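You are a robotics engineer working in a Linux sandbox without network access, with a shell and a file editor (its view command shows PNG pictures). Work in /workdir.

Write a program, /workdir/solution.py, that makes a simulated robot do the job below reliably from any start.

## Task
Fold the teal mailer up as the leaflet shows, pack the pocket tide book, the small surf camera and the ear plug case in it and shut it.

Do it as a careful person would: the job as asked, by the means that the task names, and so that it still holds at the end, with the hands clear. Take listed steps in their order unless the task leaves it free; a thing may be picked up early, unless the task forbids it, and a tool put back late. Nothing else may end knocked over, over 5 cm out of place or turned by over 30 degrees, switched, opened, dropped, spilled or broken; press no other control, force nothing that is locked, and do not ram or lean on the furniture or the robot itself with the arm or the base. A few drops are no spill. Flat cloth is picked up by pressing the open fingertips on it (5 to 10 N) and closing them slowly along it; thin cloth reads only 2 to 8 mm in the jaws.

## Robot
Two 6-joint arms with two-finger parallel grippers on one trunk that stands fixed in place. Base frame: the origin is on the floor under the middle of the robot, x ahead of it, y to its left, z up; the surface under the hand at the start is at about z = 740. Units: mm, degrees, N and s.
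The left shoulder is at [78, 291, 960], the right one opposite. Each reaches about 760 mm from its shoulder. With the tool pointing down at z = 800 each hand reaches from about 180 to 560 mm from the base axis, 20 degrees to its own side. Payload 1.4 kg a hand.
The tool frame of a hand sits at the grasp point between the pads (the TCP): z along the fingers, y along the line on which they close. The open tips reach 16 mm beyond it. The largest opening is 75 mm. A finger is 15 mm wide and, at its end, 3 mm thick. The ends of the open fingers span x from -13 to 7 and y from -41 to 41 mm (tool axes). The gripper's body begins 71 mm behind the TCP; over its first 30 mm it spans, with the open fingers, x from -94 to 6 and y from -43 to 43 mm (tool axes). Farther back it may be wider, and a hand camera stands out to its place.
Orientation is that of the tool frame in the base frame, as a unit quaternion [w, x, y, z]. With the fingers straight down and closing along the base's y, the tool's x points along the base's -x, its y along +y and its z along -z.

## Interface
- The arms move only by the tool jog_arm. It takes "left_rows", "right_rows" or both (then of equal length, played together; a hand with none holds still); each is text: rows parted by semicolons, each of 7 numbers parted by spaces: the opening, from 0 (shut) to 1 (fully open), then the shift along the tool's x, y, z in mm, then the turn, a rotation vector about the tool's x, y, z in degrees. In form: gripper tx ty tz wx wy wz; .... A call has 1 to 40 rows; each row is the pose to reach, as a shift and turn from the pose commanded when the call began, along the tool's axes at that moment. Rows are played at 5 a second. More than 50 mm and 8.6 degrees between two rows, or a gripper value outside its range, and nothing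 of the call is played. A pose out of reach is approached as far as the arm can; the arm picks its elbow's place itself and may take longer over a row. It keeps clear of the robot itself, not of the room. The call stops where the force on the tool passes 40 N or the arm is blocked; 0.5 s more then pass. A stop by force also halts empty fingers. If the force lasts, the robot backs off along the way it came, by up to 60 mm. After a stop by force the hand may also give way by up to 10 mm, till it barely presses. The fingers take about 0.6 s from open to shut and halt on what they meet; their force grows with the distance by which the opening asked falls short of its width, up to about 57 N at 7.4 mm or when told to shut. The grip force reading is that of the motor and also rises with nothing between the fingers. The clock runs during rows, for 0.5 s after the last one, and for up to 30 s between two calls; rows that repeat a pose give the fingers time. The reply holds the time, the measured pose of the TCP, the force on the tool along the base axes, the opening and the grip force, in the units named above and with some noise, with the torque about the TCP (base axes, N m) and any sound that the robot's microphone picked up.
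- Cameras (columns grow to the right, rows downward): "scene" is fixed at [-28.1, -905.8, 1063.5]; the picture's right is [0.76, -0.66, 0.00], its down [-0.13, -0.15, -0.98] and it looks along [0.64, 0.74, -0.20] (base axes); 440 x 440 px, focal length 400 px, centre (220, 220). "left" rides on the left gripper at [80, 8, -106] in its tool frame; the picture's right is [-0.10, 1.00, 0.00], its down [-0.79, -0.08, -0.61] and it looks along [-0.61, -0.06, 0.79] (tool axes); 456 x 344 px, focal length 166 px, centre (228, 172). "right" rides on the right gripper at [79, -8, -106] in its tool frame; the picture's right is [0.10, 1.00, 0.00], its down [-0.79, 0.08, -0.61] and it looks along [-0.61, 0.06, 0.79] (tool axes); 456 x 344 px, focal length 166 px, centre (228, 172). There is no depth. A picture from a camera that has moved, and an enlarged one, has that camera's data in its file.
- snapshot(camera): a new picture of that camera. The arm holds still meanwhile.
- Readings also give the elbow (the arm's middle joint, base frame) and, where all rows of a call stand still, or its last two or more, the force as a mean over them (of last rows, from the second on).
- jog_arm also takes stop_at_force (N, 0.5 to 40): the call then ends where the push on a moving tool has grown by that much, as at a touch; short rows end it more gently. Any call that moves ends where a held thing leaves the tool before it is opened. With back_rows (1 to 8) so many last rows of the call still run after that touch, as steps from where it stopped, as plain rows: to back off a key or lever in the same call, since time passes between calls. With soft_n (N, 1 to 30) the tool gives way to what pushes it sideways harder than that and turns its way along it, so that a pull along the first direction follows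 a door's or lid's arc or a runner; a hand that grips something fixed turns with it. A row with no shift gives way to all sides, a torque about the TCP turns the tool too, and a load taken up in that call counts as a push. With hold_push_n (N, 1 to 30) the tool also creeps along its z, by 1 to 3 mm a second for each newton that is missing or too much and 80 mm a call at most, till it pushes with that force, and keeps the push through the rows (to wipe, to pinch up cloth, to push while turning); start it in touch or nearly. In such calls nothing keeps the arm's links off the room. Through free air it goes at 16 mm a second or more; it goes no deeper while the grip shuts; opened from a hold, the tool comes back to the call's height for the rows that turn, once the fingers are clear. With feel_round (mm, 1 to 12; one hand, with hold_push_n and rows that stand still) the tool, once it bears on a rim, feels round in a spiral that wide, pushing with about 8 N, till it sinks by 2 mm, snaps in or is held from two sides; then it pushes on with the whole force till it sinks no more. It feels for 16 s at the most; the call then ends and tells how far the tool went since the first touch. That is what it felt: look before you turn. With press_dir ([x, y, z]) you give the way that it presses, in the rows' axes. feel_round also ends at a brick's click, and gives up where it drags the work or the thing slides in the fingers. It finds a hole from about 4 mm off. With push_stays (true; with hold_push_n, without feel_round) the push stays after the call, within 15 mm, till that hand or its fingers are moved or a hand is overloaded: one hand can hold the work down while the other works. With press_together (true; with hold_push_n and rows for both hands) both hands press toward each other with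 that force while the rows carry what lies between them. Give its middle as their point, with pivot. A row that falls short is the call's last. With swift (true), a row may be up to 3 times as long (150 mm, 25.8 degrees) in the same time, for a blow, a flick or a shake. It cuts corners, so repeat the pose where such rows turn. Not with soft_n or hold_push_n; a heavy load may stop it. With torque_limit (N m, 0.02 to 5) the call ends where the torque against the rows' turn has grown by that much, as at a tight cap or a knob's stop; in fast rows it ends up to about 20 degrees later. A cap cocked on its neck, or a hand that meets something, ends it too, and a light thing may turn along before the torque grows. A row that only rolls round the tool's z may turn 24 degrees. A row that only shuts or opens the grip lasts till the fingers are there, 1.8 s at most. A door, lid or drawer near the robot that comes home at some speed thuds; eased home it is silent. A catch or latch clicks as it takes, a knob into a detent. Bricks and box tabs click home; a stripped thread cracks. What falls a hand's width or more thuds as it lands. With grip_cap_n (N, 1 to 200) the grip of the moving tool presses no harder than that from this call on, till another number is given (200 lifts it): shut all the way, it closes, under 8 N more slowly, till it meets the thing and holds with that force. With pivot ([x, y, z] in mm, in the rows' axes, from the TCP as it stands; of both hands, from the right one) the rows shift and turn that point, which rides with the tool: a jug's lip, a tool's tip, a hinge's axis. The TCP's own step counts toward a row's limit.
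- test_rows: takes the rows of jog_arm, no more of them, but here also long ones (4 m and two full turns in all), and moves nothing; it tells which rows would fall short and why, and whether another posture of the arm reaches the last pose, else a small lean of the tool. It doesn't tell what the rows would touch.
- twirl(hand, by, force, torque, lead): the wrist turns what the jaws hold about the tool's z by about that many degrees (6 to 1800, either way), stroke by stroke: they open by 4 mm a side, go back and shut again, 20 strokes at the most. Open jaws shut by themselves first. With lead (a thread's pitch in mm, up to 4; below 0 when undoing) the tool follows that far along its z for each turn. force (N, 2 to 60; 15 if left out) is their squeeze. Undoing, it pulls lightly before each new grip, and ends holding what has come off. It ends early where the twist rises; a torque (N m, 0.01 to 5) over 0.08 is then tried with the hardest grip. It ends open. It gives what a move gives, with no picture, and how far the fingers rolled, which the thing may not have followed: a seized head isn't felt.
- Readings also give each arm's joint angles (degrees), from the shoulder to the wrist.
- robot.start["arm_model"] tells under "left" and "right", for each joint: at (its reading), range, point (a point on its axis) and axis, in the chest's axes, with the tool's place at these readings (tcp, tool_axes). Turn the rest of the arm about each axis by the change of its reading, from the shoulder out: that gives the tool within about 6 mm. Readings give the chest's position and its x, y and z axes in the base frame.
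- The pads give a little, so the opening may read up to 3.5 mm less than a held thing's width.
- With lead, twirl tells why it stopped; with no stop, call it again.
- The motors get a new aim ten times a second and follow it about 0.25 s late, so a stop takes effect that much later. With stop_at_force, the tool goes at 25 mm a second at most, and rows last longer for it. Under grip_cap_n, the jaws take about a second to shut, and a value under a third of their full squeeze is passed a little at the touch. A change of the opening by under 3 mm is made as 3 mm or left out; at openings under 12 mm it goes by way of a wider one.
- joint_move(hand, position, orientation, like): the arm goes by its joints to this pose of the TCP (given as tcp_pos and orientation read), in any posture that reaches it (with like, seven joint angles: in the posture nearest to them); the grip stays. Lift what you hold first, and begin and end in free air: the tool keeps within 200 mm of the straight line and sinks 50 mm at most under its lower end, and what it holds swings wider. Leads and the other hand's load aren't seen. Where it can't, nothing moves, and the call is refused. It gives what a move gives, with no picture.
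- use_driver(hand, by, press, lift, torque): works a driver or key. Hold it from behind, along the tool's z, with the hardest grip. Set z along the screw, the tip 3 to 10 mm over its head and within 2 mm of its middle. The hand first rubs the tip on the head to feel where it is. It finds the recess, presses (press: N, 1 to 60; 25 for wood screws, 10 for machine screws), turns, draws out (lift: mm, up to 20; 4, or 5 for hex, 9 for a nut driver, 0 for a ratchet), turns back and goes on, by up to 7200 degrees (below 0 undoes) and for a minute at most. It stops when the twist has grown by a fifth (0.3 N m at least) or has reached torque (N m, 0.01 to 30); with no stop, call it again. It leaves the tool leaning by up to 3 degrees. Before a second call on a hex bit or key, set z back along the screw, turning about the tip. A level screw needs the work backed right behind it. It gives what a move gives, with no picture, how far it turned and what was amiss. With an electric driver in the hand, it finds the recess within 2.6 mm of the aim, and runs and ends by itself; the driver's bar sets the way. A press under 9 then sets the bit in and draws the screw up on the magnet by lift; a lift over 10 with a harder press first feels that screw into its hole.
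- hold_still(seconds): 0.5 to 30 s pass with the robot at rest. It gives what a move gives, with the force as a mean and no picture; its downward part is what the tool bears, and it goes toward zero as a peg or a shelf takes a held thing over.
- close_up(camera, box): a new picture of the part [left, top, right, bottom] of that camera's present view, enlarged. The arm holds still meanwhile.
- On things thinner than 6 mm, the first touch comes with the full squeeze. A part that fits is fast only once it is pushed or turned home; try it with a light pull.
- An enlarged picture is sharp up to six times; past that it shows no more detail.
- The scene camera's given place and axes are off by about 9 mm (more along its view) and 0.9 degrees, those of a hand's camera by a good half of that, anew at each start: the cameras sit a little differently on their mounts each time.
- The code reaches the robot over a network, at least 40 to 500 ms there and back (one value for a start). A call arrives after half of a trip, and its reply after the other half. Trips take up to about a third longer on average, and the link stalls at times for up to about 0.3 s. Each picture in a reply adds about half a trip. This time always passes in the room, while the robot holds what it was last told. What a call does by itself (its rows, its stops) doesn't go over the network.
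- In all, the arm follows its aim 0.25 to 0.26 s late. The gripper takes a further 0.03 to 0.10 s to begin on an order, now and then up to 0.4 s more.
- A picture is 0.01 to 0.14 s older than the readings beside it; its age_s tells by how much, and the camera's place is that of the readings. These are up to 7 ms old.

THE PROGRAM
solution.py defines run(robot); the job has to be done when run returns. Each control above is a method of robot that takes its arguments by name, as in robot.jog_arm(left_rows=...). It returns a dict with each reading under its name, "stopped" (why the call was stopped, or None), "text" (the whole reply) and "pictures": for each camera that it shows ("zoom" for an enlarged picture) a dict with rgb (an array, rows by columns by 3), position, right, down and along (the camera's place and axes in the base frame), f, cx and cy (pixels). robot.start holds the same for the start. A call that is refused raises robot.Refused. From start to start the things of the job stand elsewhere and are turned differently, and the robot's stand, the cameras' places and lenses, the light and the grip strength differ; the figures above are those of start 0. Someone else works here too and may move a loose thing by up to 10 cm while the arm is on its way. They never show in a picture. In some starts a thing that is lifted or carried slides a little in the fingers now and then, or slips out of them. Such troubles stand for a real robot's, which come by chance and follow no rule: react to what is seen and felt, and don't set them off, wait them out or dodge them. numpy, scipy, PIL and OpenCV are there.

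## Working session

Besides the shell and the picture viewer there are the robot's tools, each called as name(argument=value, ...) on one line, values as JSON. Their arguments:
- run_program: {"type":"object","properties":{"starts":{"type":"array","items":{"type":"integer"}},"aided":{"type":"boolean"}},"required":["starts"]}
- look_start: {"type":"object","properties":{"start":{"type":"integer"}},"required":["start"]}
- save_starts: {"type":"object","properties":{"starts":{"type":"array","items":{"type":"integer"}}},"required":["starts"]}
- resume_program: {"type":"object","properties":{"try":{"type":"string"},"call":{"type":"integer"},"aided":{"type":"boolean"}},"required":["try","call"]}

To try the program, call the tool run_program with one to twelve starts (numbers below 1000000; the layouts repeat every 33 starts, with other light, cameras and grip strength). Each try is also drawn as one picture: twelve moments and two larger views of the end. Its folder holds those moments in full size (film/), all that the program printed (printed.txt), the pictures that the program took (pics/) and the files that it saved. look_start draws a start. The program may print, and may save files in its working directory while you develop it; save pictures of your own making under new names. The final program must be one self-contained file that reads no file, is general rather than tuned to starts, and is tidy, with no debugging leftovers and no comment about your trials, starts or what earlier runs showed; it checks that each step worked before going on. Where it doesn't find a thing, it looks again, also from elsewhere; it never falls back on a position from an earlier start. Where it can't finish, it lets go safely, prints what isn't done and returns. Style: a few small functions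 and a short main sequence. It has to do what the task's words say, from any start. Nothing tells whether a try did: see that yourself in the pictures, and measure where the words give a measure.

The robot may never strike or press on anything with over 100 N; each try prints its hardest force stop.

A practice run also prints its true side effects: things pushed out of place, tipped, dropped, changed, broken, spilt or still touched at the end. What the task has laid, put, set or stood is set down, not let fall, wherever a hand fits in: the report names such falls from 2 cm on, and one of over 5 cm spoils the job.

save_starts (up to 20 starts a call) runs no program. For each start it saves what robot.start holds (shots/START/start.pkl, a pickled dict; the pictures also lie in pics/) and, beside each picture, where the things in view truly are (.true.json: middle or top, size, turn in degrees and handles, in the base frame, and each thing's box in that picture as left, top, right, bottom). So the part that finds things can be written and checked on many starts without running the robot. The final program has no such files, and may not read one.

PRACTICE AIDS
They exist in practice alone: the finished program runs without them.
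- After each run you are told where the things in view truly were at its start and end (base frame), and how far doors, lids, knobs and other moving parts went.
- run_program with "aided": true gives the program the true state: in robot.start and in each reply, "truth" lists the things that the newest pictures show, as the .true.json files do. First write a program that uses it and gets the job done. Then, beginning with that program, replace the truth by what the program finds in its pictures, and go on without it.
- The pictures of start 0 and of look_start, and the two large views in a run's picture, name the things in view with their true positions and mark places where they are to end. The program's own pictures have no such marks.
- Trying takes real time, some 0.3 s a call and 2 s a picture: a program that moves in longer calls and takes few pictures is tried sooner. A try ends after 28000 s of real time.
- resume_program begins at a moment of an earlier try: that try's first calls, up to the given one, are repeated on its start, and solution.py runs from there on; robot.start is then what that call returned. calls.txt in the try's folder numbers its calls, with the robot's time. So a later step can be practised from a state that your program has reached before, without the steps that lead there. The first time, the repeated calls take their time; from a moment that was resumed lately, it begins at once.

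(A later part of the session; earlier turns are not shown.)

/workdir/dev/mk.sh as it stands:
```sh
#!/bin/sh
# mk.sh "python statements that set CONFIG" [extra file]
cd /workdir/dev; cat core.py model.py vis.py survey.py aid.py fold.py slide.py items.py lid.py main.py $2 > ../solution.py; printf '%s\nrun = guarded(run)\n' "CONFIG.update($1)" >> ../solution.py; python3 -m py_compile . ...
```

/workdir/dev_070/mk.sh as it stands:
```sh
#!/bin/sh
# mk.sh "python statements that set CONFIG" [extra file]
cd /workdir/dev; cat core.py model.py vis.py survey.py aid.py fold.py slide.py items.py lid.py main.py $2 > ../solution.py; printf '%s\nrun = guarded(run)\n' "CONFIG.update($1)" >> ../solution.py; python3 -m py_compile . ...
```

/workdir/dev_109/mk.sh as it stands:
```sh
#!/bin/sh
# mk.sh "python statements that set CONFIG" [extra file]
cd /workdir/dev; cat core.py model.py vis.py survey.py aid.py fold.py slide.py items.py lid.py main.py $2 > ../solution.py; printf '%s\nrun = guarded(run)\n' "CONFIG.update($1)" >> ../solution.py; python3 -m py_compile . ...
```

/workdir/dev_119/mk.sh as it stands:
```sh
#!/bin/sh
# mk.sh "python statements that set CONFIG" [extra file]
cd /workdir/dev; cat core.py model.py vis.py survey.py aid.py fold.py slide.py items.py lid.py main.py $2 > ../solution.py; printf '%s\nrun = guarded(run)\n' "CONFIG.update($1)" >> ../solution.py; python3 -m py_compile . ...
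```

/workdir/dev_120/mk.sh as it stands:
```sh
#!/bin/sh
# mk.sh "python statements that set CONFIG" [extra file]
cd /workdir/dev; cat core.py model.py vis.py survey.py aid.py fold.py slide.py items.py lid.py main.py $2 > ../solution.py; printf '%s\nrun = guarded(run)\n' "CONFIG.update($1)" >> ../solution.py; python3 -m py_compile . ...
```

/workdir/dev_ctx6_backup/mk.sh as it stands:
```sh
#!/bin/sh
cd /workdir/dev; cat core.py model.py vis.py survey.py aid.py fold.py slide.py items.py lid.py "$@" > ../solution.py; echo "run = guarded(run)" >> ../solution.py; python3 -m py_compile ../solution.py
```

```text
truly, at the start (base frame, mm): teal mailer middle [475.0, 101.0, 741.0], turned 102.0 degrees; pocket tide book middle [485.0, 395.0, 748.0], turned -110.0 degrees; teal mailer inside top [471.0, 100.0, 743.0], turned 102.0 degrees; small surf camera middle [286.0, -301.0, 752.0], turned 168.0 degrees; ear plug case middle [242.0, 368.0, 749.0], turned -18.0 degrees; teal mailer left lid wing middle [329.0, -34.0, 741.0], turned to 0.0 degrees (shut 90.0, open 0.0); teal mailer tuck flap middle [230.0, 50.0, 741.0], turned to -0.0 degrees (shut 90.0, open 0.0); teal mailer lid middle [308.0, 67.0, 741.0], turned to -0.0 degrees (shut 90.0, open 0.0); teal mailer left back ear middle [414.0, -25.0, 741.0], turned to 0.0 degrees (shut 90.0, open 0.0); teal mailer right back ear middle [370.0, 193.0, 741.0], turned to 0.0 degrees (shut 90.0, open 0.0); teal mailer back wall middle [391.0, 83.0, 741.0], turned to -0.0 degrees (shut 90.0, open 0.0); teal mailer right lid wing middle [288.0, 167.0, 741.0], turned to 0.0 degrees (shut 90.0, open 0.0); teal mailer right wall top middle [443.0, 255.0, 741.0], turned to 0.0 degrees (shut 90.0, open 0.0); teal mailer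 right outer wall middle [450.0, 221.0, 741.0], turned to -0.0 degrees (shut 90.0, open 0.0); teal mailer right inner wall middle [436.0, 288.0, 741.0], turned to 0.0 degrees (shut 90.0, open 0.0); teal mailer left outer wall middle [499.0, -20.0, 741.0], turned to -0.0 degrees (shut 90.0, open 0.0)
truly, at the end (base frame, mm): teal mailer middle [444.0, 103.0, 741.0], turned -92.0 degrees; pocket tide book middle [442.0, 57.0, 751.0], turned -179.0 degrees; teal mailer inside top [448.0, 103.0, 743.0], turned -92.0 degrees; ear plug case middle [463.0, 130.0, 752.0], turned -118.0 degrees; teal mailer left wall top middle [446.0, 191.0, 805.0], turned to 90.1 degrees (shut 90.0, open 0.0); teal mailer left outer wall middle [447.0, 194.0, 773.0], turned to 89.6 degrees (shut 90.0, open 0.0); teal mailer left lid wing middle [447.0, 183.0, 779.0], turned to 90.1 degrees (shut 90.0, open 0.0); teal mailer left inner wall middle [446.0, 187.0, 774.0], turned to 89.3 degrees (shut 90.0, open 0.0); teal mailer front wall middle [389.0, 105.0, 773.0], turned to 89.2 degrees (shut 90.0, open 0.0); teal mailer tuck flap middle [392.0, 105.0, 772.0], turned to 88.2 degrees (shut 90.0, open 0.0); teal mailer lid middle [444.0, 103.0, 802.0], turned to 91.4 degrees (shut 90.0, open 0.0); leaflet middle [643.0, -383.0, 873.0], turned -104.0 degrees; teal mailer back wall middle [497.0, 102.0, 773.0], turned to 91.1 degrees (shut 90.0, open 0.0); teal mailer right wall top middle [441.0, 16.0, 804.0], turned to 90.9 degrees (shut 90.0, open 0.0)
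truly, parts that move: teal mailer left lid wing turns from 90 (shut) to 0 (open) degrees: 0 at the start, 0 to 154.8 on the way, 90.1 at the end; teal mailer tuck flap turns from 90 (shut) to 0 (open) degrees: -0 at the start, -2.7 to 131.8 on the way, 88.2 at the end; teal mailer lid turns from 90 (shut) to 0 (open) degrees: -0 at the start, -8.9 to 91.4 on the way, 91.4 at the end; teal mailer left back ear turns from 90 (shut) to 0 (open) degrees: 0 at the start, -48.1 to 167.5 on the way, 89.5 at the end; teal mailer right back ear turns from 90 (shut) to 0 (open) degrees: 0 at the start, -48.1 to 151 on the way, 89.5 at the end; teal mailer back wall turns from 90 (shut) to 0 (open) degrees: -0 at the start, -0.2 to 152 on the way, 91.1 at the end; teal mailer right lid wing turns from 90 (shut) to 0 (open) degrees: 0 at the start, -0.5 to 148.8 on the way, 89 at the end; teal mailer right wall top turns from 90 (shut) to 0 (open) degrees: 0 at the start, -0.1 to 99.1 on the way, 90.9 at the end
Trouble: stopped in row 6 (left hand): the force on the tool passed its limit at 40 N (the readings are from after the stop); the commanded pose is now the measured one
Step not achieved at attempt 1: raising the right outer wall
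Step not achieved at attempt 1: folding the lid's right wing
The mailer is folded, packed and shut.

start 59: the program ran to its end; ended at 1432 s after 821 calls; force stops 0; side effects: none; picture: runs/125_start59/film.png
truly, at the start (base frame, mm): teal mailer middle [424.0, 158.0, 741.0], turned -13.0 degrees; pocket tide book middle [355.0, 539.0, 748.0], turned -66.0 degrees; teal mailer inside top [425.0, 162.0, 743.0], turned -13.0 degrees; small surf camera middle [410.0, -32.0, 752.0], turned -55.0 degrees; ear plug case middle [310.0, 417.0, 749.0], turned 170.0 degrees; teal mailer left front ear middle [297.0, 101.0, 741.0], turned to -0.0 degrees (shut 90.0, open 0.0); teal mailer front wall middle [405.0, 75.0, 741.0], turned to 0.0 degrees (shut 90.0, open 0.0); teal mailer left outer wall middle [305.0, 186.0, 741.0], turned to -0.0 degrees (shut 90.0, open 0.0); teal mailer left wall top middle [271.0, 193.0, 741.0], turned to 0.0 degrees (shut 90.0, open 0.0); teal mailer left lid wing middle [362.0, 346.0, 741.0], turned to 0.0 degrees (shut 90.0, open 0.0); teal mailer left back ear middle [335.0, 265.0, 741.0], turned to 0.0 degrees (shut 90.0, open 0.0); teal mailer left inner wall middle [237.0, 201.0, 741.0], turned to 0.0 degrees (shut 90.0, open 0.0); teal mailer right front ear middle [514.0, 51.0, 741.0], turned to -0.0 degrees (shut 90.0, open 0.0); teal mailer lid middle [462.0, 323.0, 741.0], turned to -0.0 degrees (shut 90.0, open 0.0); teal mailer back wall middle [443.0, 242.0, 741.0], turned to -0.0 degrees (shut 90.0, open 0.0); teal mailer tuck flap middle [480.0, 402.0, 741.0], turned to -0.0 degrees (shut 90.0, open 0.0)
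truly, at the end (base frame, mm): teal mailer middle [457.0, 118.0, 741.0], turned -91.0 degrees; teal mailer inside top [461.0, 118.0, 743.0], turned -91.0 degrees; small surf camera middle [438.0, 144.0, 755.0], turned -91.0 degrees; teal mailer left wall top middle [459.0, 206.0, 805.0], turned to 88.9 degrees (shut 90.0, open 0.0); teal mailer left front ear middle [428.0, 206.0, 772.0], turned to 89.5 degrees (shut 90.0, open 0.0); teal mailer left outer wall middle [459.0, 209.0, 773.0], turned to 89.6 degrees (shut 90.0, open 0.0); teal mailer left inner wall middle [459.0, 202.0, 774.0], turned to 90.4 degrees (shut 90.0, open 0.0); teal mailer left back ear middle [488.0, 205.0, 771.0], turned to 89.5 degrees (shut 90.0, open 0.0); teal mailer front wall middle [403.0, 119.0, 773.0], turned to 89.2 degrees (shut 90.0, open 0.0); teal mailer tuck flap middle [406.0, 119.0, 772.0], turned to 88.3 degrees (shut 90.0, open 0.0); teal mailer lid middle [458.0, 118.0, 802.0], turned to 91.3 degrees (shut 90.0, open 0.0); leaflet middle [670.0, -306.0, 873.0], turned -95.0 degrees; teal mailer back wall middle [511.0, 117.0, 773.0], turned to 91.2 degrees (shut 90.0, open 0.0); teal mailer right wall top middle [456.0, 30.0, 805.0], turned to 86.7 degrees (shut 90.0, open 0.0); teal mailer right lid wing middle [457.0, 43.0, 779.0], turned to 100.5 degrees (shut 90.0, open 0.0); teal mailer right front ear middle [425.0, 31.0, 772.0], turned to 89.5 degrees (shut 90.0, open 0.0)
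truly, parts that move: teal mailer left front ear turns from 90 (shut) to 0 (open) degrees: -0 at the start, -11.4 to 157.8 on the way, 89.5 at the end; teal mailer front wall turns from 90 (shut) to 0 (open) degrees: 0 at the start, 0 to 141.9 on the way, 89.2 at the end; teal mailer left outer wall turns from 90 (shut) to 0 (open) degrees: -0 at the start, -0 to 90.5 on the way, 89.6 at the end; teal mailer left wall top turns from 90 (shut) to 0 (open) degrees: 0 at the start, -0.1 to 99 on the way, 88.9 at the end; teal mailer left lid wing turns from 90 (shut) to 0 (open) degrees: 0 at the start, 0 to 169 on the way, 99.6 at the end; teal mailer left back ear turns from 90 (shut) to 0 (open) degrees: 0 at the start, -49.5 to 164.9 on the way, 89.5 at the end; teal mailer left inner wall turns from 90 (shut) to 0 (open) degrees: 0 at the start, -0.1 to 108.2 on the way, 90.4 at the end; teal mailer right front ear turns from 90 (shut) to 0 (open) degrees: -0 at the start, -11.4 to 152.4 on the way, 89.5 at the end
Step not achieved at attempt 1: shutting the lid
The mailer is folded, packed and shut.

start 60: the program ran to its end; ended at 1409 s after 821 calls; force stops 0; side effects: none; picture: runs/125_start60/film.png
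truly, at the start (base frame, mm): teal mailer middle [455.0, 101.0, 741.0], turned -73.0 degrees; pocket tide book middle [501.0, 470.0, 748.0], turned -107.0 degrees; teal mailer inside top [459.0, 103.0, 743.0], turned -73.0 degrees; small surf camera middle [303.0, -127.0, 752.0], turned -124.0 degrees; ear plug case middle [529.0, 365.0, 749.0], turned 149.0 degrees; teal mailer right front ear middle [407.0, -30.0, 741.0], turned to -0.0 degrees (shut 90.0, open 0.0); teal mailer front wall middle [374.0, 76.0, 741.0], turned to 0.0 degrees (shut 90.0, open 0.0); teal mailer right outer wall middle [491.0, -16.0, 741.0], turned to -0.0 degrees (shut 90.0, open 0.0); teal mailer left front ear middle [342.0, 183.0, 741.0], turned to -0.0 degrees (shut 90.0, open 0.0); teal mailer right wall top middle [501.0, -49.0, 741.0], turned to 0.0 degrees (shut 90.0, open 0.0); teal mailer right inner wall middle [511.0, -82.0, 741.0], turned to 0.0 degrees (shut 90.0, open 0.0); teal mailer left outer wall middle [419.0, 219.0, 741.0], turned to -0.0 degrees (shut 90.0, open 0.0); teal mailer right back ear middle [568.0, 20.0, 741.0], turned to 0.0 degrees (shut 90.0, open 0.0); teal mailer back wall middle [537.0, 126.0, 741.0], turned to -0.0 degrees (shut 90.0, open 0.0); teal mailer left wall top middle [409.0, 252.0, 741.0], turned to 0.0 degrees (shut 90.0, open 0.0); teal mailer left inner wall middle [399.0, 285.0, 741.0], turned to 0.0 degrees (shut 90.0, open 0.0)
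truly, at the end (base frame, mm): teal mailer middle [438.0, 102.0, 741.0], turned -92.0 degrees; teal mailer inside top [442.0, 101.0, 743.0], turned -92.0 degrees; small surf camera middle [423.0, 128.0, 755.0], turned -92.0 degrees; teal mailer left wall top middle [440.0, 189.0, 805.0], turned to 89.8 degrees (shut 90.0, open 0.0); teal mailer left front ear middle [410.0, 190.0, 772.0], turned to 89.5 degrees (shut 90.0, open 0.0); teal mailer left outer wall middle [441.0, 193.0, 773.0], turned to 89.6 degrees (shut 90.0, open 0.0); teal mailer left inner wall middle [440.0, 185.0, 774.0], turned to 89.6 degrees (shut 90.0, open 0.0); teal mailer left lid wing middle [441.0, 180.0, 779.0], turned to 93.2 degrees (shut 90.0, open 0.0); teal mailer left back ear middle [470.0, 188.0, 771.0], turned to 89.5 degrees (shut 90.0, open 0.0); teal mailer front wall middle [383.0, 103.0, 773.0], turned to 89.2 degrees (shut 90.0, open 0.0); teal mailer tuck flap middle [386.0, 103.0, 772.0], turned to 88.4 degrees (shut 90.0, open 0.0); teal mailer lid middle [438.0, 102.0, 802.0], turned to 91.2 degrees (shut 90.0, open 0.0); teal mailer back wall middle [491.0, 100.0, 773.0], turned to 91.2 degrees (shut 90.0, open 0.0); teal mailer right wall top middle [435.0, 14.0, 805.0], turned to 84.3 degrees (shut 90.0, open 0.0); teal mailer right lid wing middle [437.0, 24.0, 779.0], turned to 94.7 degrees (shut 90.0, open 0.0); teal mailer right front ear middle [405.0, 15.0, 772.0], turned to 89.5 degrees (shut 90.0, open 0.0)
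truly, parts that move: teal mailer right front ear turns from 90 (shut) to 0 (open) degrees: -0 at the start, -10.6 to 151.5 on the way, 89.5 at the end; teal mailer front wall turns from 90 (shut) to 0 (open) degrees: 0 at the start, 0 to 140.7 on the way, 89.2 at the end; teal mailer right outer wall turns from 90 (shut) to 0 (open) degrees: -0 at the start, -0 to 90.5 on the way, 89.6 at the end; teal mailer left front ear turns from 90 (shut) to 0 (open) degrees: -0 at the start, -10.6 to 154.8 on the way, 89.5 at the end; teal mailer right wall top turns from 90 (shut) to 0 (open) degrees: 0 at the start, 0 to 95.7 on the way, 84.3 at the end; teal mailer right inner wall turns from 90 (shut) to 0 (open) degrees: 0 at the start, 0 to 112.1 on the way, 95.1 at the end; teal mailer left outer wall turns from 90 (shut) to 0 (open) degrees: -0 at the start, -0 to 90.4 on the way, 89.6 at the end; teal mailer right back ear turns from 90 (shut) to 0 (open) degrees: 0 at the start, -42 to 157.5 on the way, 89.5 at the end
The mailer is folded, packed and shut.

start 61: the program ran to its end; ended at 1750 s after 904 calls; force stops 0; side effects: none; picture: runs/125_start61/film.png
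truly, at the start (base frame, mm): teal mailer middle [271.0, 6.0, 741.0], turned -79.0 degrees; pocket tide book middle [408.0, 387.0, 748.0], turned 61.0 degrees; teal mailer inside top [275.0, 7.0, 743.0], turned -79.0 degrees; small surf camera middle [339.0, -356.0, 752.0], turned 13.0 degrees; ear plug case middle [426.0, 255.0, 749.0], turned -28.0 degrees; teal mailer right outer wall middle [294.0, -114.0, 741.0], turned to -0.0 degrees (shut 90.0, open 0.0); teal mailer right back ear middle [374.0, -87.0, 741.0], turned to 0.0 degrees (shut 90.0, open 0.0); teal mailer left back ear middle [333.0, 131.0, 741.0], turned to 0.0 degrees (shut 90.0, open 0.0); teal mailer right wall top middle [300.0, -148.0, 741.0], turned to 0.0 degrees (shut 90.0, open 0.0); teal mailer left lid wing middle [418.0, 139.0, 741.0], turned to 0.0 degrees (shut 90.0, open 0.0); teal mailer right inner wall middle [307.0, -182.0, 741.0], turned to 0.0 degrees (shut 90.0, open 0.0); teal mailer back wall middle [355.0, 22.0, 741.0], turned to -0.0 degrees (shut 90.0, open 0.0); teal mailer left wall top middle [241.0, 161.0, 741.0], turned to 0.0 degrees (shut 90.0, open 0.0); teal mailer left inner wall middle [235.0, 194.0, 741.0], turned to 0.0 degrees (shut 90.0, open 0.0); teal mailer left outer wall middle [248.0, 127.0, 741.0], turned to -0.0 degrees (shut 90.0, open 0.0); teal mailer right front ear middle [209.0, -119.0, 741.0], turned to -0.0 degrees (shut 90.0, open 0.0)
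truly, at the end (base frame, mm): teal mailer middle [461.0, 104.0, 741.0], turned -91.0 degrees; pocket tide book middle [465.0, 63.0, 751.0], turned -1.0 degrees; teal mailer inside top [465.0, 104.0, 743.0], turned -91.0 degrees; ear plug case middle [485.0, 140.0, 752.0], turned -55.0 degrees; teal mailer left wall top middle [462.0, 192.0, 805.0], turned to 85.3 degrees (shut 90.0, open 0.0); teal mailer left outer wall middle [462.0, 195.0, 773.0], turned to 89.6 degrees (shut 90.0, open 0.0); teal mailer left inner wall middle [462.0, 188.0, 774.0], turned to 94.1 degrees (shut 90.0, open 0.0); teal mailer left lid wing middle [463.0, 181.0, 779.0], turned to 95.6 degrees (shut 90.0, open 0.0); teal mailer front wall middle [406.0, 105.0, 773.0], turned to 89.3 degrees (shut 90.0, open 0.0); teal mailer tuck flap middle [409.0, 105.0, 772.0], turned to 88.5 degrees (shut 90.0, open 0.0); teal mailer lid middle [461.0, 104.0, 802.0], turned to 91.1 degrees (shut 90.0, open 0.0); teal mailer back wall middle [514.0, 103.0, 773.0], turned to 91.1 degrees (shut 90.0, open 0.0); leaflet middle [678.0, -479.0, 873.0], turned -85.0 degrees; teal mailer right wall top middle [459.0, 17.0, 805.0], turned to 89.9 degrees (shut 90.0, open 0.0); teal mailer right lid wing middle [460.0, 24.0, 779.0], turned to 89.2 degrees (shut 90.0, open 0.0); teal mailer right inner wall middle [459.0, 20.0, 774.0], turned to 89.4 degrees (shut 90.0, open 0.0)
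truly, parts that move: teal mailer right outer wall turns from 90 (shut) to 0 (open) degrees: -0 at the start, -0 to 90.5 on the way, 89.6 at the end; teal mailer right back ear turns from 90 (shut) to 0 (open) degrees: 0 at the start, -53.8 to 160.3 on the way, 89.5 at the end; teal mailer left back ear turns from 90 (shut) to 0 (open) degrees: 0 at the start, -53.8 to 165.4 on the way, 89.5 at the end; teal mailer right wall top turns from 90 (shut) to 0 (open) degrees: 0 at the start, 0 to 98.5 on the way, 89.9 at the end; teal mailer left lid wing turns from 90 (shut) to 0 (open) degrees: 0 at the start, 0 to 164 on the way, 95.6 at the end; teal mailer right inner wall turns from 90 (shut) to 0 (open) degrees: 0 at the start, -0.1 to 112.3 on the way, 89.4 at the end; teal mailer back wall turns from 90 (shut) to 0 (open) degrees: -0 at the start, -0.1 to 153.6 on the way, 91.1 at the end; teal mailer left wall top turns from 90 (shut) to 0 (open) degrees: 0 at the start, -0.1 to 98.7 on the way, 85.3 at the end
Trouble: the book was not between the jaws
Step not achieved at attempt 1: packing the book
The mailer is folded, packed and shut.

start 64: the program ran to its end; ended at 1538 s after 868 calls; force stops 0; side effects: none; picture: runs/125_start64/film.png
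truly, at the start (base frame, mm): teal mailer middle [493.0, -45.0, 741.0], turned 3.0 degrees; pocket tide book middle [390.0, 302.0, 748.0], turned -81.0 degrees; teal mailer inside top [493.0, -41.0, 743.0], turned 3.0 degrees; small surf camera middle [265.0, -260.0, 752.0], turned 109.0 degrees; ear plug case middle [297.0, 187.0, 749.0], turned -124.0 degrees; teal mailer left front ear middle [387.0, -135.0, 741.0], turned to -0.0 degrees (shut 90.0, open 0.0); teal mailer left inner wall middle [302.0, -55.0, 741.0], turned to 0.0 degrees (shut 90.0, open 0.0); teal mailer left wall top middle [336.0, -53.0, 741.0], turned to 0.0 degrees (shut 90.0, open 0.0); teal mailer left outer wall middle [371.0, -51.0, 741.0], turned to -0.0 degrees (shut 90.0, open 0.0); teal mailer left lid wing middle [382.0, 119.0, 741.0], turned to 0.0 degrees (shut 90.0, open 0.0); teal mailer left back ear middle [378.0, 33.0, 741.0], turned to 0.0 degrees (shut 90.0, open 0.0); teal mailer front wall middle [498.0, -130.0, 741.0], turned to 0.0 degrees (shut 90.0, open 0.0); teal mailer lid middle [484.0, 124.0, 741.0], turned to -0.0 degrees (shut 90.0, open 0.0); teal mailer back wall middle [489.0, 41.0, 741.0], turned to -0.0 degrees (shut 90.0, open 0.0); teal mailer tuck flap middle [480.0, 205.0, 741.0], turned to -0.0 degrees (shut 90.0, open 0.0); teal mailer right front ear middle [609.0, -123.0, 741.0], turned to -0.0 degrees (shut 90.0, open 0.0)
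truly, at the end (base frame, mm): teal mailer middle [468.0, 106.0, 741.0], turned -93.0 degrees; teal mailer inside top [472.0, 105.0, 743.0], turned -93.0 degrees; small surf camera middle [447.0, 130.0, 755.0], turned 88.0 degrees; teal mailer left wall top middle [472.0, 193.0, 805.0], turned to 86.0 degrees (shut 90.0, open 0.0); teal mailer left front ear middle [442.0, 195.0, 772.0], turned to 89.5 degrees (shut 90.0, open 0.0); teal mailer left outer wall middle [472.0, 197.0, 773.0], turned to 89.6 degrees (shut 90.0, open 0.0); teal mailer left inner wall middle [472.0, 189.0, 774.0], turned to 93.3 degrees (shut 90.0, open 0.0); teal mailer left lid wing middle [473.0, 183.0, 779.0], turned to 95.6 degrees (shut 90.0, open 0.0); teal mailer left back ear middle [502.0, 192.0, 771.0], turned to 89.5 degrees (shut 90.0, open 0.0); teal mailer front wall middle [413.0, 108.0, 773.0], turned to 89.2 degrees (shut 90.0, open 0.0); teal mailer tuck flap middle [416.0, 108.0, 772.0], turned to 88.2 degrees (shut 90.0, open 0.0); teal mailer lid middle [468.0, 106.0, 802.0], turned to 91.4 degrees (shut 90.0, open 0.0); teal mailer back wall middle [521.0, 103.0, 773.0], turned to 91.2 degrees (shut 90.0, open 0.0); teal mailer right wall top middle [463.0, 18.0, 805.0], turned to 85.1 degrees (shut 90.0, open 0.0); leaflet middle [718.0, -346.0, 873.0], turned -97.0 degrees; teal mailer right front ear middle [433.0, 20.0, 772.0], turned to 89.5 degrees (shut 90.0, open 0.0)
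truly, parts that move: teal mailer left front ear turns from 90 (shut) to 0 (open) degrees: -0 at the start, -9.8 to 153.9 on the way, 89.5 at the end; teal mailer left inner wall turns from 90 (shut) to 0 (open) degrees: 0 at the start, 0 to 107.1 on the way, 93.3 at the end; teal mailer left wall top turns from 90 (shut) to 0 (open) degrees: 0 at the start, 0 to 98.5 on the way, 86 at the end; teal mailer left outer wall turns from 90 (shut) to 0 (open) degrees: -0 at the start, -0 to 90.4 on the way, 89.6 at the end; teal mailer left lid wing turns from 90 (shut) to 0 (open) degrees: 0 at the start, 0 to 161.4 on the way, 95.6 at the end; teal mailer left back ear turns from 90 (shut) to 0 (open) degrees: 0 at the start, -32.6 to 157.6 on the way, 89.5 at the end; teal mailer front wall turns from 90 (shut) to 0 (open) degrees: 0 at the start, 0 to 141.2 on the way, 89.2 at the end; teal mailer lid turns from 90 (shut) to 0 (open) degrees: -0 at the start, -5.3 to 91.4 on the way, 91.4 at the end
Trouble: the camera was not between the jaws
Step not achieved at attempt 1: setting the camera aside
The mailer is folded, packed and shut.
```

```bash
cd /workdir/dev; ./mk.sh 'until="loosening"'; for s in 56 58; do ls ../runs/125_start$s/film | tr '\n' ' '; grep -n -i -B12 -A3 "stop\|40 N" ../runs/125_start$s/calls.txt | head -30; done; head -5 ../runs/125_start56/calls.txt; cat ../runs/125_start56/printed.txt
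```

```text
00_0s.png 01_47s.png 02_90s.png 03_153s.png 04_241s.png 05_384s.png 06_538s.png 07_699s.png 08_867s.png 09_1074s.png 10_1326s.png 11_1559s.png 00_0s.png 01_50s.png 02_86s.png 03_151s.png 04_240s.png 05_380s.png 06_531s.png 07_737s.png 08_909s.png 09_1121s.png 10_1312s.png 11_1590s.png 1 1.0 s joint_move
2 2.2 s hold_still
3 3.9 s joint_move
4 5.0 s hold_still
5 6.0 s joint_move
Trouble: stopped in row 6 (left hand): the force on the tool passed its limit at 40 N (the readings are from after the stop); the commanded pose is now the measured one
Step not achieved at attempt 1: raising the right outer wall
Trouble: the case was not between the jaws
Step not achieved at attempt 1: packing the case
The mailer is folded, packed and shut.
```

run_program(starts=[86], aided=true)

```text
start 86: the program ran to its end; ended at 297 s after 235 calls; force stops 0; side effects: none; picture: runs/126_start86/film.png
truly, at the start (base frame, mm): teal mailer middle [437.0, 218.0, 741.0], turned -124.0 degrees; pocket tide book middle [381.0, 473.0, 748.0], turned 22.0 degrees; teal mailer inside top [440.0, 215.0, 743.0], turned -124.0 degrees; small surf camera middle [308.0, -65.0, 752.0], turned 105.0 degrees; ear plug case middle [293.0, 377.0, 749.0], turned -38.0 degrees; teal mailer right inner wall middle [329.0, 59.0, 741.0], turned to 0.0 degrees (shut 90.0, open 0.0); teal mailer right wall top middle [348.0, 88.0, 741.0], turned to 0.0 degrees (shut 90.0, open 0.0); teal mailer right outer wall middle [368.0, 116.0, 741.0], turned to -0.0 degrees (shut 90.0, open 0.0); teal mailer front wall middle [366.0, 266.0, 741.0], turned to 0.0 degrees (shut 90.0, open 0.0); teal mailer left front ear middle [430.0, 357.0, 741.0], turned to -0.0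 degrees (shut 90.0, open 0.0); teal mailer right front ear middle [305.0, 173.0, 741.0], turned to -0.0 degrees (shut 90.0, open 0.0); teal mailer right back ear middle [444.0, 78.0, 741.0], turned to 0.0 degrees (shut 90.0, open 0.0); teal mailer left outer wall middle [506.0, 319.0, 741.0], turned to -0.0 degrees (shut 90.0, open 0.0); teal mailer right lid wing middle [519.0, 37.0, 741.0], turned to 0.0 degrees (shut 90.0, open 0.0); teal mailer left wall top middle [525.0, 348.0, 741.0], turned to 0.0 degrees (shut 90.0, open 0.0); teal mailer left inner wall middle [545.0, 376.0, 741.0], turned to 0.0 degrees (shut 90.0, open 0.0)
truly, at the end (base frame, mm): teal mailer middle [422.0, 88.0, 742.0], turned -3.0 degrees; pocket tide book middle [335.0, 566.0, 748.0], turned 2.0 degrees; teal mailer inside top [422.0, 92.0, 743.0], turned -3.0 degrees; small surf camera middle [376.0, -327.0, 752.0], turned 92.0 degrees; ear plug case middle [433.0, 568.0, 749.0], turned -55.0 degrees; teal mailer left lid wing middle [329.0, 263.0, 742.0], turned to 0.1 degrees (shut 90.0, open 0.0); teal mailer tuck flap middle [436.0, 337.0, 742.0], turned to 0.0 degrees (shut 90.0, open 0.0); teal mailer lid middle [431.0, 257.0, 742.0], turned to 0.0 degrees (shut 90.0, open 0.0); teal mailer left back ear middle [315.0, 178.0, 741.0], turned to 0.0 degrees (shut 90.0, open 0.0); teal mailer back wall middle [427.0, 173.0, 742.0], turned to 0.0 degrees (shut 90.0, open 0.0); teal mailer left wall top middle [265.0, 96.0, 742.0], turned to 0.2 degrees (shut 90.0, open 0.0); teal mailer right lid wing middle [534.0, 252.0, 742.0], turned to 0.1 degrees (shut 90.0, open 0.0); teal mailer left inner wall middle [231.0, 98.0, 742.0], turned to 0.0 degrees (shut 90.0, open 0.0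); teal mailer left outer wall middle [300.0, 95.0, 742.0], turned to -0.0 degrees (shut 90.0, open 0.0); teal mailer right back ear middle [538.0, 166.0, 742.0], turned to 0.1 degrees (shut 90.0, open 0.0); leaflet middle [726.0, -326.0, 873.0], turned -99.0 degrees
truly, parts that move: teal mailer right inner wall turns from 90 (shut) to 0 (open) degrees: 0 at the start, 0 to 0 on the way, 0 at the end; teal mailer right wall top turns from 90 (shut) to 0 (open) degrees: 0 at the start, 0 to 0.7 on the way, 0.7 at the end; teal mailer right outer wall turns from 90 (shut) to 0 (open) degrees: -0 at the start, -0 to -0 on the way, -0 at the end; teal mailer front wall turns from 90 (shut) to 0 (open) degrees: 0 at the start, 0 to 0.1 on the way, 0.1 at the end; teal mailer left front ear turns from 90 (shut) to 0 (open) degrees: -0 at the start, -0 to -0 on the way, 0 at the end; teal mailer right front ear turns from 90 (shut) to 0 (open) degrees: -0 at the start, -0.2 to 0.2 on the way, 0.1 at the end; teal mailer right back ear turns from 90 (shut) to 0 (open) degrees: 0 at the start, 0 to 0.1 on the way, 0.1 at the end; teal mailer left outer wall turns from 90 (shut) to 0 (open) degrees: -0 at the start, -0 to -0 on the way, -0 at the end
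The mailer is folded, packed and shut.
```

```bash
cd /workdir/dev; python3 fin.py; cmp /workdir/solution.py /workdir/final_125.py && echo same; wc -l *.py; cat main.py
```

```text
undefined []
unused ['run', '_', '__init__', '__getitem__']
1626 lines, longest 128
same
   150 aid.py
    13 aid0.py
    24 an1.py
    18 an2.py
    29 an3.py
   288 core.py
    29 e1.py
    13 e10.py
    36 e11.py
    23 e12.py
    20 e13.py
    27 e14.py
    29 e15.py
    37 e16.py
    13 e17.py
    17 e18.py
    35 e19.py
    18 e2.py
    13 e20.py
    24 e21.py
    18 e22.py
    19 e23.py
    21 e24.py
    11 e25.py
    20 e26.py
    10 e27.py
     4 e28.py
    16 e3.py
    18 e30.py
    22 e31.py
     5 e32.py
     4 e33.py
     5 e34.py
    13 e35.py
    36 e4.py
    23 e5.py
    29 e6.py
    20 e7.py
    24 e8.py
    32 e9.py
     8 ed.py
    48 fin.py
    71 fit0.py
   242 fold.py
   150 items.py
    74 lib0.py
   115 lid.py
   326 main.py
    89 model.py
    76 off.py
    29 ov.py
    71 p1.py
    39 p2.py
    75 p3.py
   136 p4.py
    13 sheet.py
     9 side.py
    73 slide.py
    29 sm.py
    39 smoke.py
    91 survey.py
    12 t1.py
    18 t10.py
    25 t11.py
    16 t12.py
    18 t12b.py
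    12 t12c.py
    27 t13.py
    17 t14.py
    23 t14b.py
    10 t14c.py
     8 t15.py
     6 t16.py
    16 t17.py
    13 t18.py
    19 t19.py
    16 t2.py
     6 t20.py
    19 t21.py
    11 t22.py
    10 t23.py
    25 t24.py
     9 t25.py
    13 t26.py
    14 t27.py
    19 t28.py
    29 t29.py
    18 t3.py
    22 t30.py
    26 t31.py
    10 t32.py
    19 t33.py
    15 t34.py
    12 t35.py
     6 t36.py
    19 t37.py
    25 t38.py
     7 t39.py
    10 t4.py
    11 t5.py
    25 t6.py
     8 t7.py
    15 t8.py
    15 t9.py
    14 u.py
   255 vis.py
     8 x1.py
    11 x2.py
  3971 total
# ---------------------------------------------------------------- the job

class Job:
    """The arms and what is known of the things on the table."""

    def __init__(self, robot):
        self.robot, self.arms = robot, both_arms(robot)
        self.mailer, self.edge, self.wood, self.places, self.views = None, None, None, dict.fromkeys(SIZES), []
        self.coming, self.height, self.from_side, self.tries = {}, 0, False, 0

    def expect(self, angles, height=0, from_side=False):
        """Note which creases the step at hand changes, to what, and how to look at them; give the frame to work in."""
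        self.coming, self.height, self.from_side = angles, height, from_side
        return Station(self.mailer)

    def enough(self, angle):
        """The angle that a fold must have; a little less will do after two tries."""
        return angle - 5 * (self.tries > 1)

    def see(self):
        """Look at the mailer with both hands' cameras, and measure its place and the creases at hand."""
        views = self.views = []
        for arm in self.arms:
            park(arm.other)
            arm.jump(viewpoint(arm, self.mailer, self.height))
            views.append(look(arm, UPPER if self.coming or self.mailer["back"] > 45 else WHOLE))
            if self.from_side:
                arm.jump(raised(side_point(arm, self.mailer), 80), 0.5)
                arm.move(side_point(arm, self.mailer), rest=5)
                views.append(look(arm, UPPER))
                arm.move(raised(arm.aim, 80), rest=0)
        park(self.arms[1])
        self.mailer = compare(self, views, fit_mailer(views, self.mailer, self.coming))
        return self.mailer

    def withdraw(self):
        """Set down what is carried, let go and bring both hands clear, whatever stops a single move."""
        for arm in 2 * sorted(self.arms, key=lambda arm: (arm.taken_at is not None, -arm.at[2, 2])):
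            self.attempt(arm.relax)
            for _ in range(4):
                if arm.taken_at is not None and arm.width > 30:
                    self.attempt(put_back, arm)
            arm.taken_at = None
            if arm.at[2, 3] < TABLE + 225:
                opening = min(arm.width + 14, 75) if arm.width > 1.5 else 0
                self.attempt(arm.move, (arm.at, opening), rest=3, grip_cap_n=200)
                for back, up in ((12, 0), (28, 40), (20, 60)):
                    self.attempt(arm.move, (raised(backed(arm.at, back), up), opening), speed=60, rest=0)
            self.attempt(park, arm)

    def attempt(self, action, *details, **options):
        """What an action gives, or None where it ran into trouble."""
        try:
            return action(*details, **options)
        except Exception as trouble:
            note("TROUBLE", getattr(action, "__name__", ""), trouble if isinstance(trouble, (Trouble, self.robot.Refused)) else __import__("traceback").format_exc()[-600:])

    def achieve(self, what, step, *details):
        """Repeat a step, from a safe state, till it tells that it worked; tell whether it did."""
        self.coming, self.height, self.from_side = {}, 0, False
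        for self.tries in range(5):
            worked = self.attempt(step, self, *details)
            if worked:
                note("OK", what, "t%.0f" % _LAST["t"])
                return True
            note("AGAIN", what)
            if worked is None:
                self.withdraw()
                if self.mailer:
                    self.attempt(self.see)
        return False


def look_round(job):
    """Find the blank, the table's edge and, roughly, the things to pack."""
    job.mailer, views = survey(job.arms, job.tries)
    job.wood = wood_colour(views)
    job.edge = table_edge(views, job.wood)
    job.places = {name: spot(name, views, job.edge, job.wood) for name in SIZES}
    surveyed(job)
    return True


def find(job, name, packing=False):
    """The arm for a thing, and its grasp as seen from just above it (None where it cannot be had so)."""
    place, job.places[name], empty = job.places[name], None, []
    mailer = vec(job.mailer["x"], job.mailer["y"], 175 if job.mailer["back"] > 45 else 0)       # the hand would hit it
    for tries in range(8):
        if place is None or np.linalg.norm(place[:2] - mailer[:2]) < mailer[2]:
            views = [view for arm in job.arms for view in overview(arm, tries // 2)]
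            place = spot(name, views, job.edge, job.wood, [mailer] + empty)
            if place is None:
                empty = []
                continue
        arm = job.arms[0 if place[1] > 40 else 1]
        park(arm.other)
        if arm.width < 70:
            arm.move((arm.aim, 75), rest=3)
        view = job.attempt(hover, arm, place)
        before, place = place, view and locate(name, view, place, job.wood)
        if place is None:
            empty.append((*before[:2], 40))
        elif np.linalg.norm(place[:2] - before[:2]) < 25:
            item_truth(job, name, place)
            job.places[name] = place
            return arm, *grasp(arm, name, place, packing)
    raise Trouble(f"the {name} was not found")


def waiting_place(job, arm, name):
    """A free place at the side, from which the thing can be packed later."""
    others = [place[:2] for other, place in job.places.items() if other != name and place is not None]
    x = max(job.edge + 90, 345)
    for place in [(x + ahead, aside) for aside in ((560, 650) if arm.side > 0 else (-340, -420)) for ahead in (0, 100)]:
        if all(np.linalg.norm(vec(*place) - other) > 92 for other in others):
            return vec(*place, 90 if name == "camera" else 0)
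    raise Trouble(f"there is no room for the {name}")


def set_aside(job, name, anyway=False):
    """Take a thing out of the space that folding needs."""
    if not anyway and job.places[name] is not None and not -315 < job.places[name][1] < 535:
        return True
    arm, T, width = find(job, name)
    if T is None:
        raise Trouble(f"the {name} is out of reach")
    goal, place = waiting_place(job, arm, name), job.places[name]
    hand = np.degrees(np.arctan2(T[1, 1], T[0, 1])) - 90
    job.places[name] = None
    take(arm, name, T, width)
    down = on_table(*goal[:2], (90 if width == 40 else 0) - hand) @ inv(on_table(*place[:2], 0)) @ T
    arm.move(raised(T, 30), raised(down, 30), speed=150)
    set_down(arm, down)
    job.places[name] = goal
    park(arm)
    return True


def bring_blank(job):
    """Slide the flat blank, stroke by stroke, to where it is folded, lid to the left."""
    ahead = max(job.edge - 248, 0)
    goal, turning = vec(400 + ahead, 80 - 0.6 * ahead, 0), vec(405 + ahead, 135 - ahead, 0)
    for _ in range(6):
        mailer = job.see()
        place = vec(mailer["x"], mailer["y"], wrap(mailer["yaw"]))
        if np.all(np.abs(place - goal) < (18, 25, 8)):
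            return True
        corners, places = stroke(job.arms, place, goal if abs(place[2]) < 30 else turning, job.edge)
        if corners is None:
            return np.all(np.abs(place - goal) < (40, 70, 20))
        note("stroke", place, places[-1])
        slide(job.arms, corners, places, job.edge)
        job.mailer = Mailer(*places[-1])
    return False


def loosen_front(job):
    if job.mailer["front"] < 11:
        break_front(*job.arms, job.expect({"front": 18}))
    return job.see()["front"] >= 11


def raise_back(job):
    if job.mailer["back"] < 78:
        fold_back(*job.arms, job.expect({"back": 86}), job.mailer["back"])
        job.mailer = job.mailer.but({("back ear", 1): -15, ("back ear", -1): -15})
    return job.see()["back"] >= 78


def raise_front(job):
    if job.mailer["front"] < job.enough(80):
        fold_front(*job.arms[::-1], job.expect({"front": 86, "back": 84}), 13 + 3 * job.tries)
    return job.see()["front"] >= job.enough(80)


def face_front(job):
    """See to it that the mailer stands in its working place, with its front wall toward the robot."""
    goal = Mailer(max(job.edge + 112, 432), 104, -90)

    def in_place():
        ahead, aside = (job.mailer.frame - goal.frame)[:2, 3]
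        return -20 < ahead < 45 and abs(aside) < 30 and abs(wrap(job.mailer["yaw"] + 90)) < 7

    if not in_place():
        job.expect({})
        set_mailer(job.arms[0], job.mailer, goal.frame)
        job.mailer = job.mailer.but({name: goal[name] for name in ("x", "y", "yaw")})
        job.see()
    return in_place()


def facing(job, step, *details):
    """A step that needs the mailer in its working place."""
    return face_front(job) and step(job, *details)


def fold_ears(job, arm):
    """Fold the two ears on the arm's side in, and set the walls upright again."""
    ears = [("front ear", -arm.side), ("back ear", -arm.side)]
    station = job.expect({**dict.fromkeys(ears, 90), "front": 84, "back": 88}, from_side=True)
    hold_floor(arm.other, station)
    for end, ear in zip((-1, 1), ears):
        if job.mailer[ear] < job.enough(87):
            fold_ear(arm, station, end, 155 + 4 * end + 3 * job.tries)
    erect(arm, station, 1, low=True)
    erect(arm, station, -1)
    park(arm)
    release_floor(arm.other, station)
    mailer = job.see()
    return min(mailer[ear] for ear in ears) >= job.enough(87) and min(mailer["front"], mailer["back"]) >= job.enough(80)


def raise_outer(job, arm):
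    """Fold a side wall up; where that has tipped the back wall over, set that upright again."""
    outer = ("outer", -arm.side)
    station = job.expect({outer: 33, "back": 87})
    is_up = job.mailer[outer] >= 20
    arm = job.arms[0] if is_up else arm
    hold_floor(arm.other, station)
    if is_up:
        erect(arm, station.shifted(2 * X), 1)
    else:
        raise_side(arm, station)
    park(arm)
    release_floor(arm.other, station)
    mailer = job.see()
    return mailer[outer] >= 20 and mailer["back"] >= job.enough(83)


def roll_inner(job, arm):
    """Fold a side wall's inner half down over the ears, till its tabs hold it."""
    wall = [(part, -arm.side) for part in ("outer", "top", "inner")]
    station = job.expect({**dict.fromkeys(wall, 90), "back": 89})
    if job.mailer[wall[0]] < 84:
        hold_floor(arm.other, station)
        roll_wall(arm, station)
        release_floor(arm.other, station)
        if not job.attempt(lock_wall, arm, station):
            hold_floor(arm.other, station)      # a loose wall clings to the jaws
            arm.move((arm.at, 75), rest=3, grip_cap_n=200)
            raise Trouble("the tabs did not click")
        job.mailer = job.mailer.but({"front": 89})
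        if job.see()[wall[0]] < 84:
            return False
    job.mailer = job.mailer.but(dict.fromkeys(wall + [(ear, -arm.side) for ear in ("front ear", "back ear")], 90))
    return True


def pack(job, name):
    """Put a thing into the mailer, and see that it lies there."""
    if not (job.tries and lies_in(name, job.arms[0], Station(job.mailer), job.wood)):
        arm, T, width = find(job, name, packing=True)
        if T is None:
            set_aside(job, name, anyway=True)
            return False
        job.places[name] = None
        take(arm, name, T, width)
        stow(arm, Station(job.mailer), name)
    found = lies_in(name, job.arms[0], Station(job.see()), job.wood)
    for each in SIZES if name == "camera" else (): item_truth(job, each, None)
    return found


def bend_tuck(job):
    station = job.expect({"lid": 0, "tuck": 78}, 130)
    if job.mailer["tuck"] < job.enough(66):
        hold_wall(job.arms[0], station)
        fold_tuck(job.arms[1], station, job.mailer["tuck"], 130)
        park(job.arms[1])
        release_wall(job.arms[0])
    return job.see()["tuck"] >= job.enough(66)


def bend_wing(job, arm):
    wing = ("wing", -arm.side)
    station = job.expect({"lid": 0, "tuck": job.mailer["tuck"], wing: 95}, 130)
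    if job.mailer[wing] < job.enough(86):
        hold_wall(arm.other, station)
        fold_wing(arm, station, 156 + 5 * (job.mailer[wing] > 70))
        park(arm)
        release_wall(arm.other)
    return job.see()[wing] >= job.enough(86)


def shut(job):
    """Shut the lid, and see that it stays down once the hands have left it."""
    home = shut_lid(job.arms[1], job.expect({"lid": 90, "tuck": 90}, from_side=True), job.mailer["lid"], job.mailer["tuck"])
    mailer = job.see()
    ajar, down = (cover(job.views, mailer.but({"lid": lid, "tuck": 180 - lid})) for lid in (86, 90))
    return home and mailer["lid"] > 86 and ajar < down + 50


def steps(job):
    """The leaflet's steps in their order: each one's name, function and details."""
    left, right = job.arms
    yield "finding the mailer", look_round
    for name in sorted(SIZES, key=lambda name: 0 if job.places[name] is None else -abs(job.places[name][1])):
        yield f"setting the {name} aside", set_aside, name
    yield "placing the blank", bring_blank
    yield "loosening the front wall", loosen_front
    yield "raising the back wall", raise_back
    yield "raising the front wall", raise_front
    yield "turning the mailer", face_front
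    for arm in (left, right):
        yield f"folding the {arm.name} ears", facing, fold_ears, arm
    for arm in (left, right):
        yield f"raising the {arm.name} outer wall", facing, raise_outer, arm
    for arm in (right, left):
        yield f"locking the {arm.name} inner wall", facing, roll_inner, arm
    for name in SIZES:
        yield f"packing the {name}", facing, pack, name
    yield "folding the tuck flap", facing, bend_tuck
    for arm in (right, left):
        yield f"folding the lid's {arm.name} wing", facing, bend_wing, arm
    yield "shutting the lid", shut


def run(robot):
    job = Job(robot)
    to_do = staged(job, steps(job))
    for step in to_do:
        if not job.achieve(*step):
            job.withdraw()
            print("Not done:", "; ".join(name for name, *_ in [step, *to_do]))
            return
    print("The mailer is folded, packed and shut.")
```

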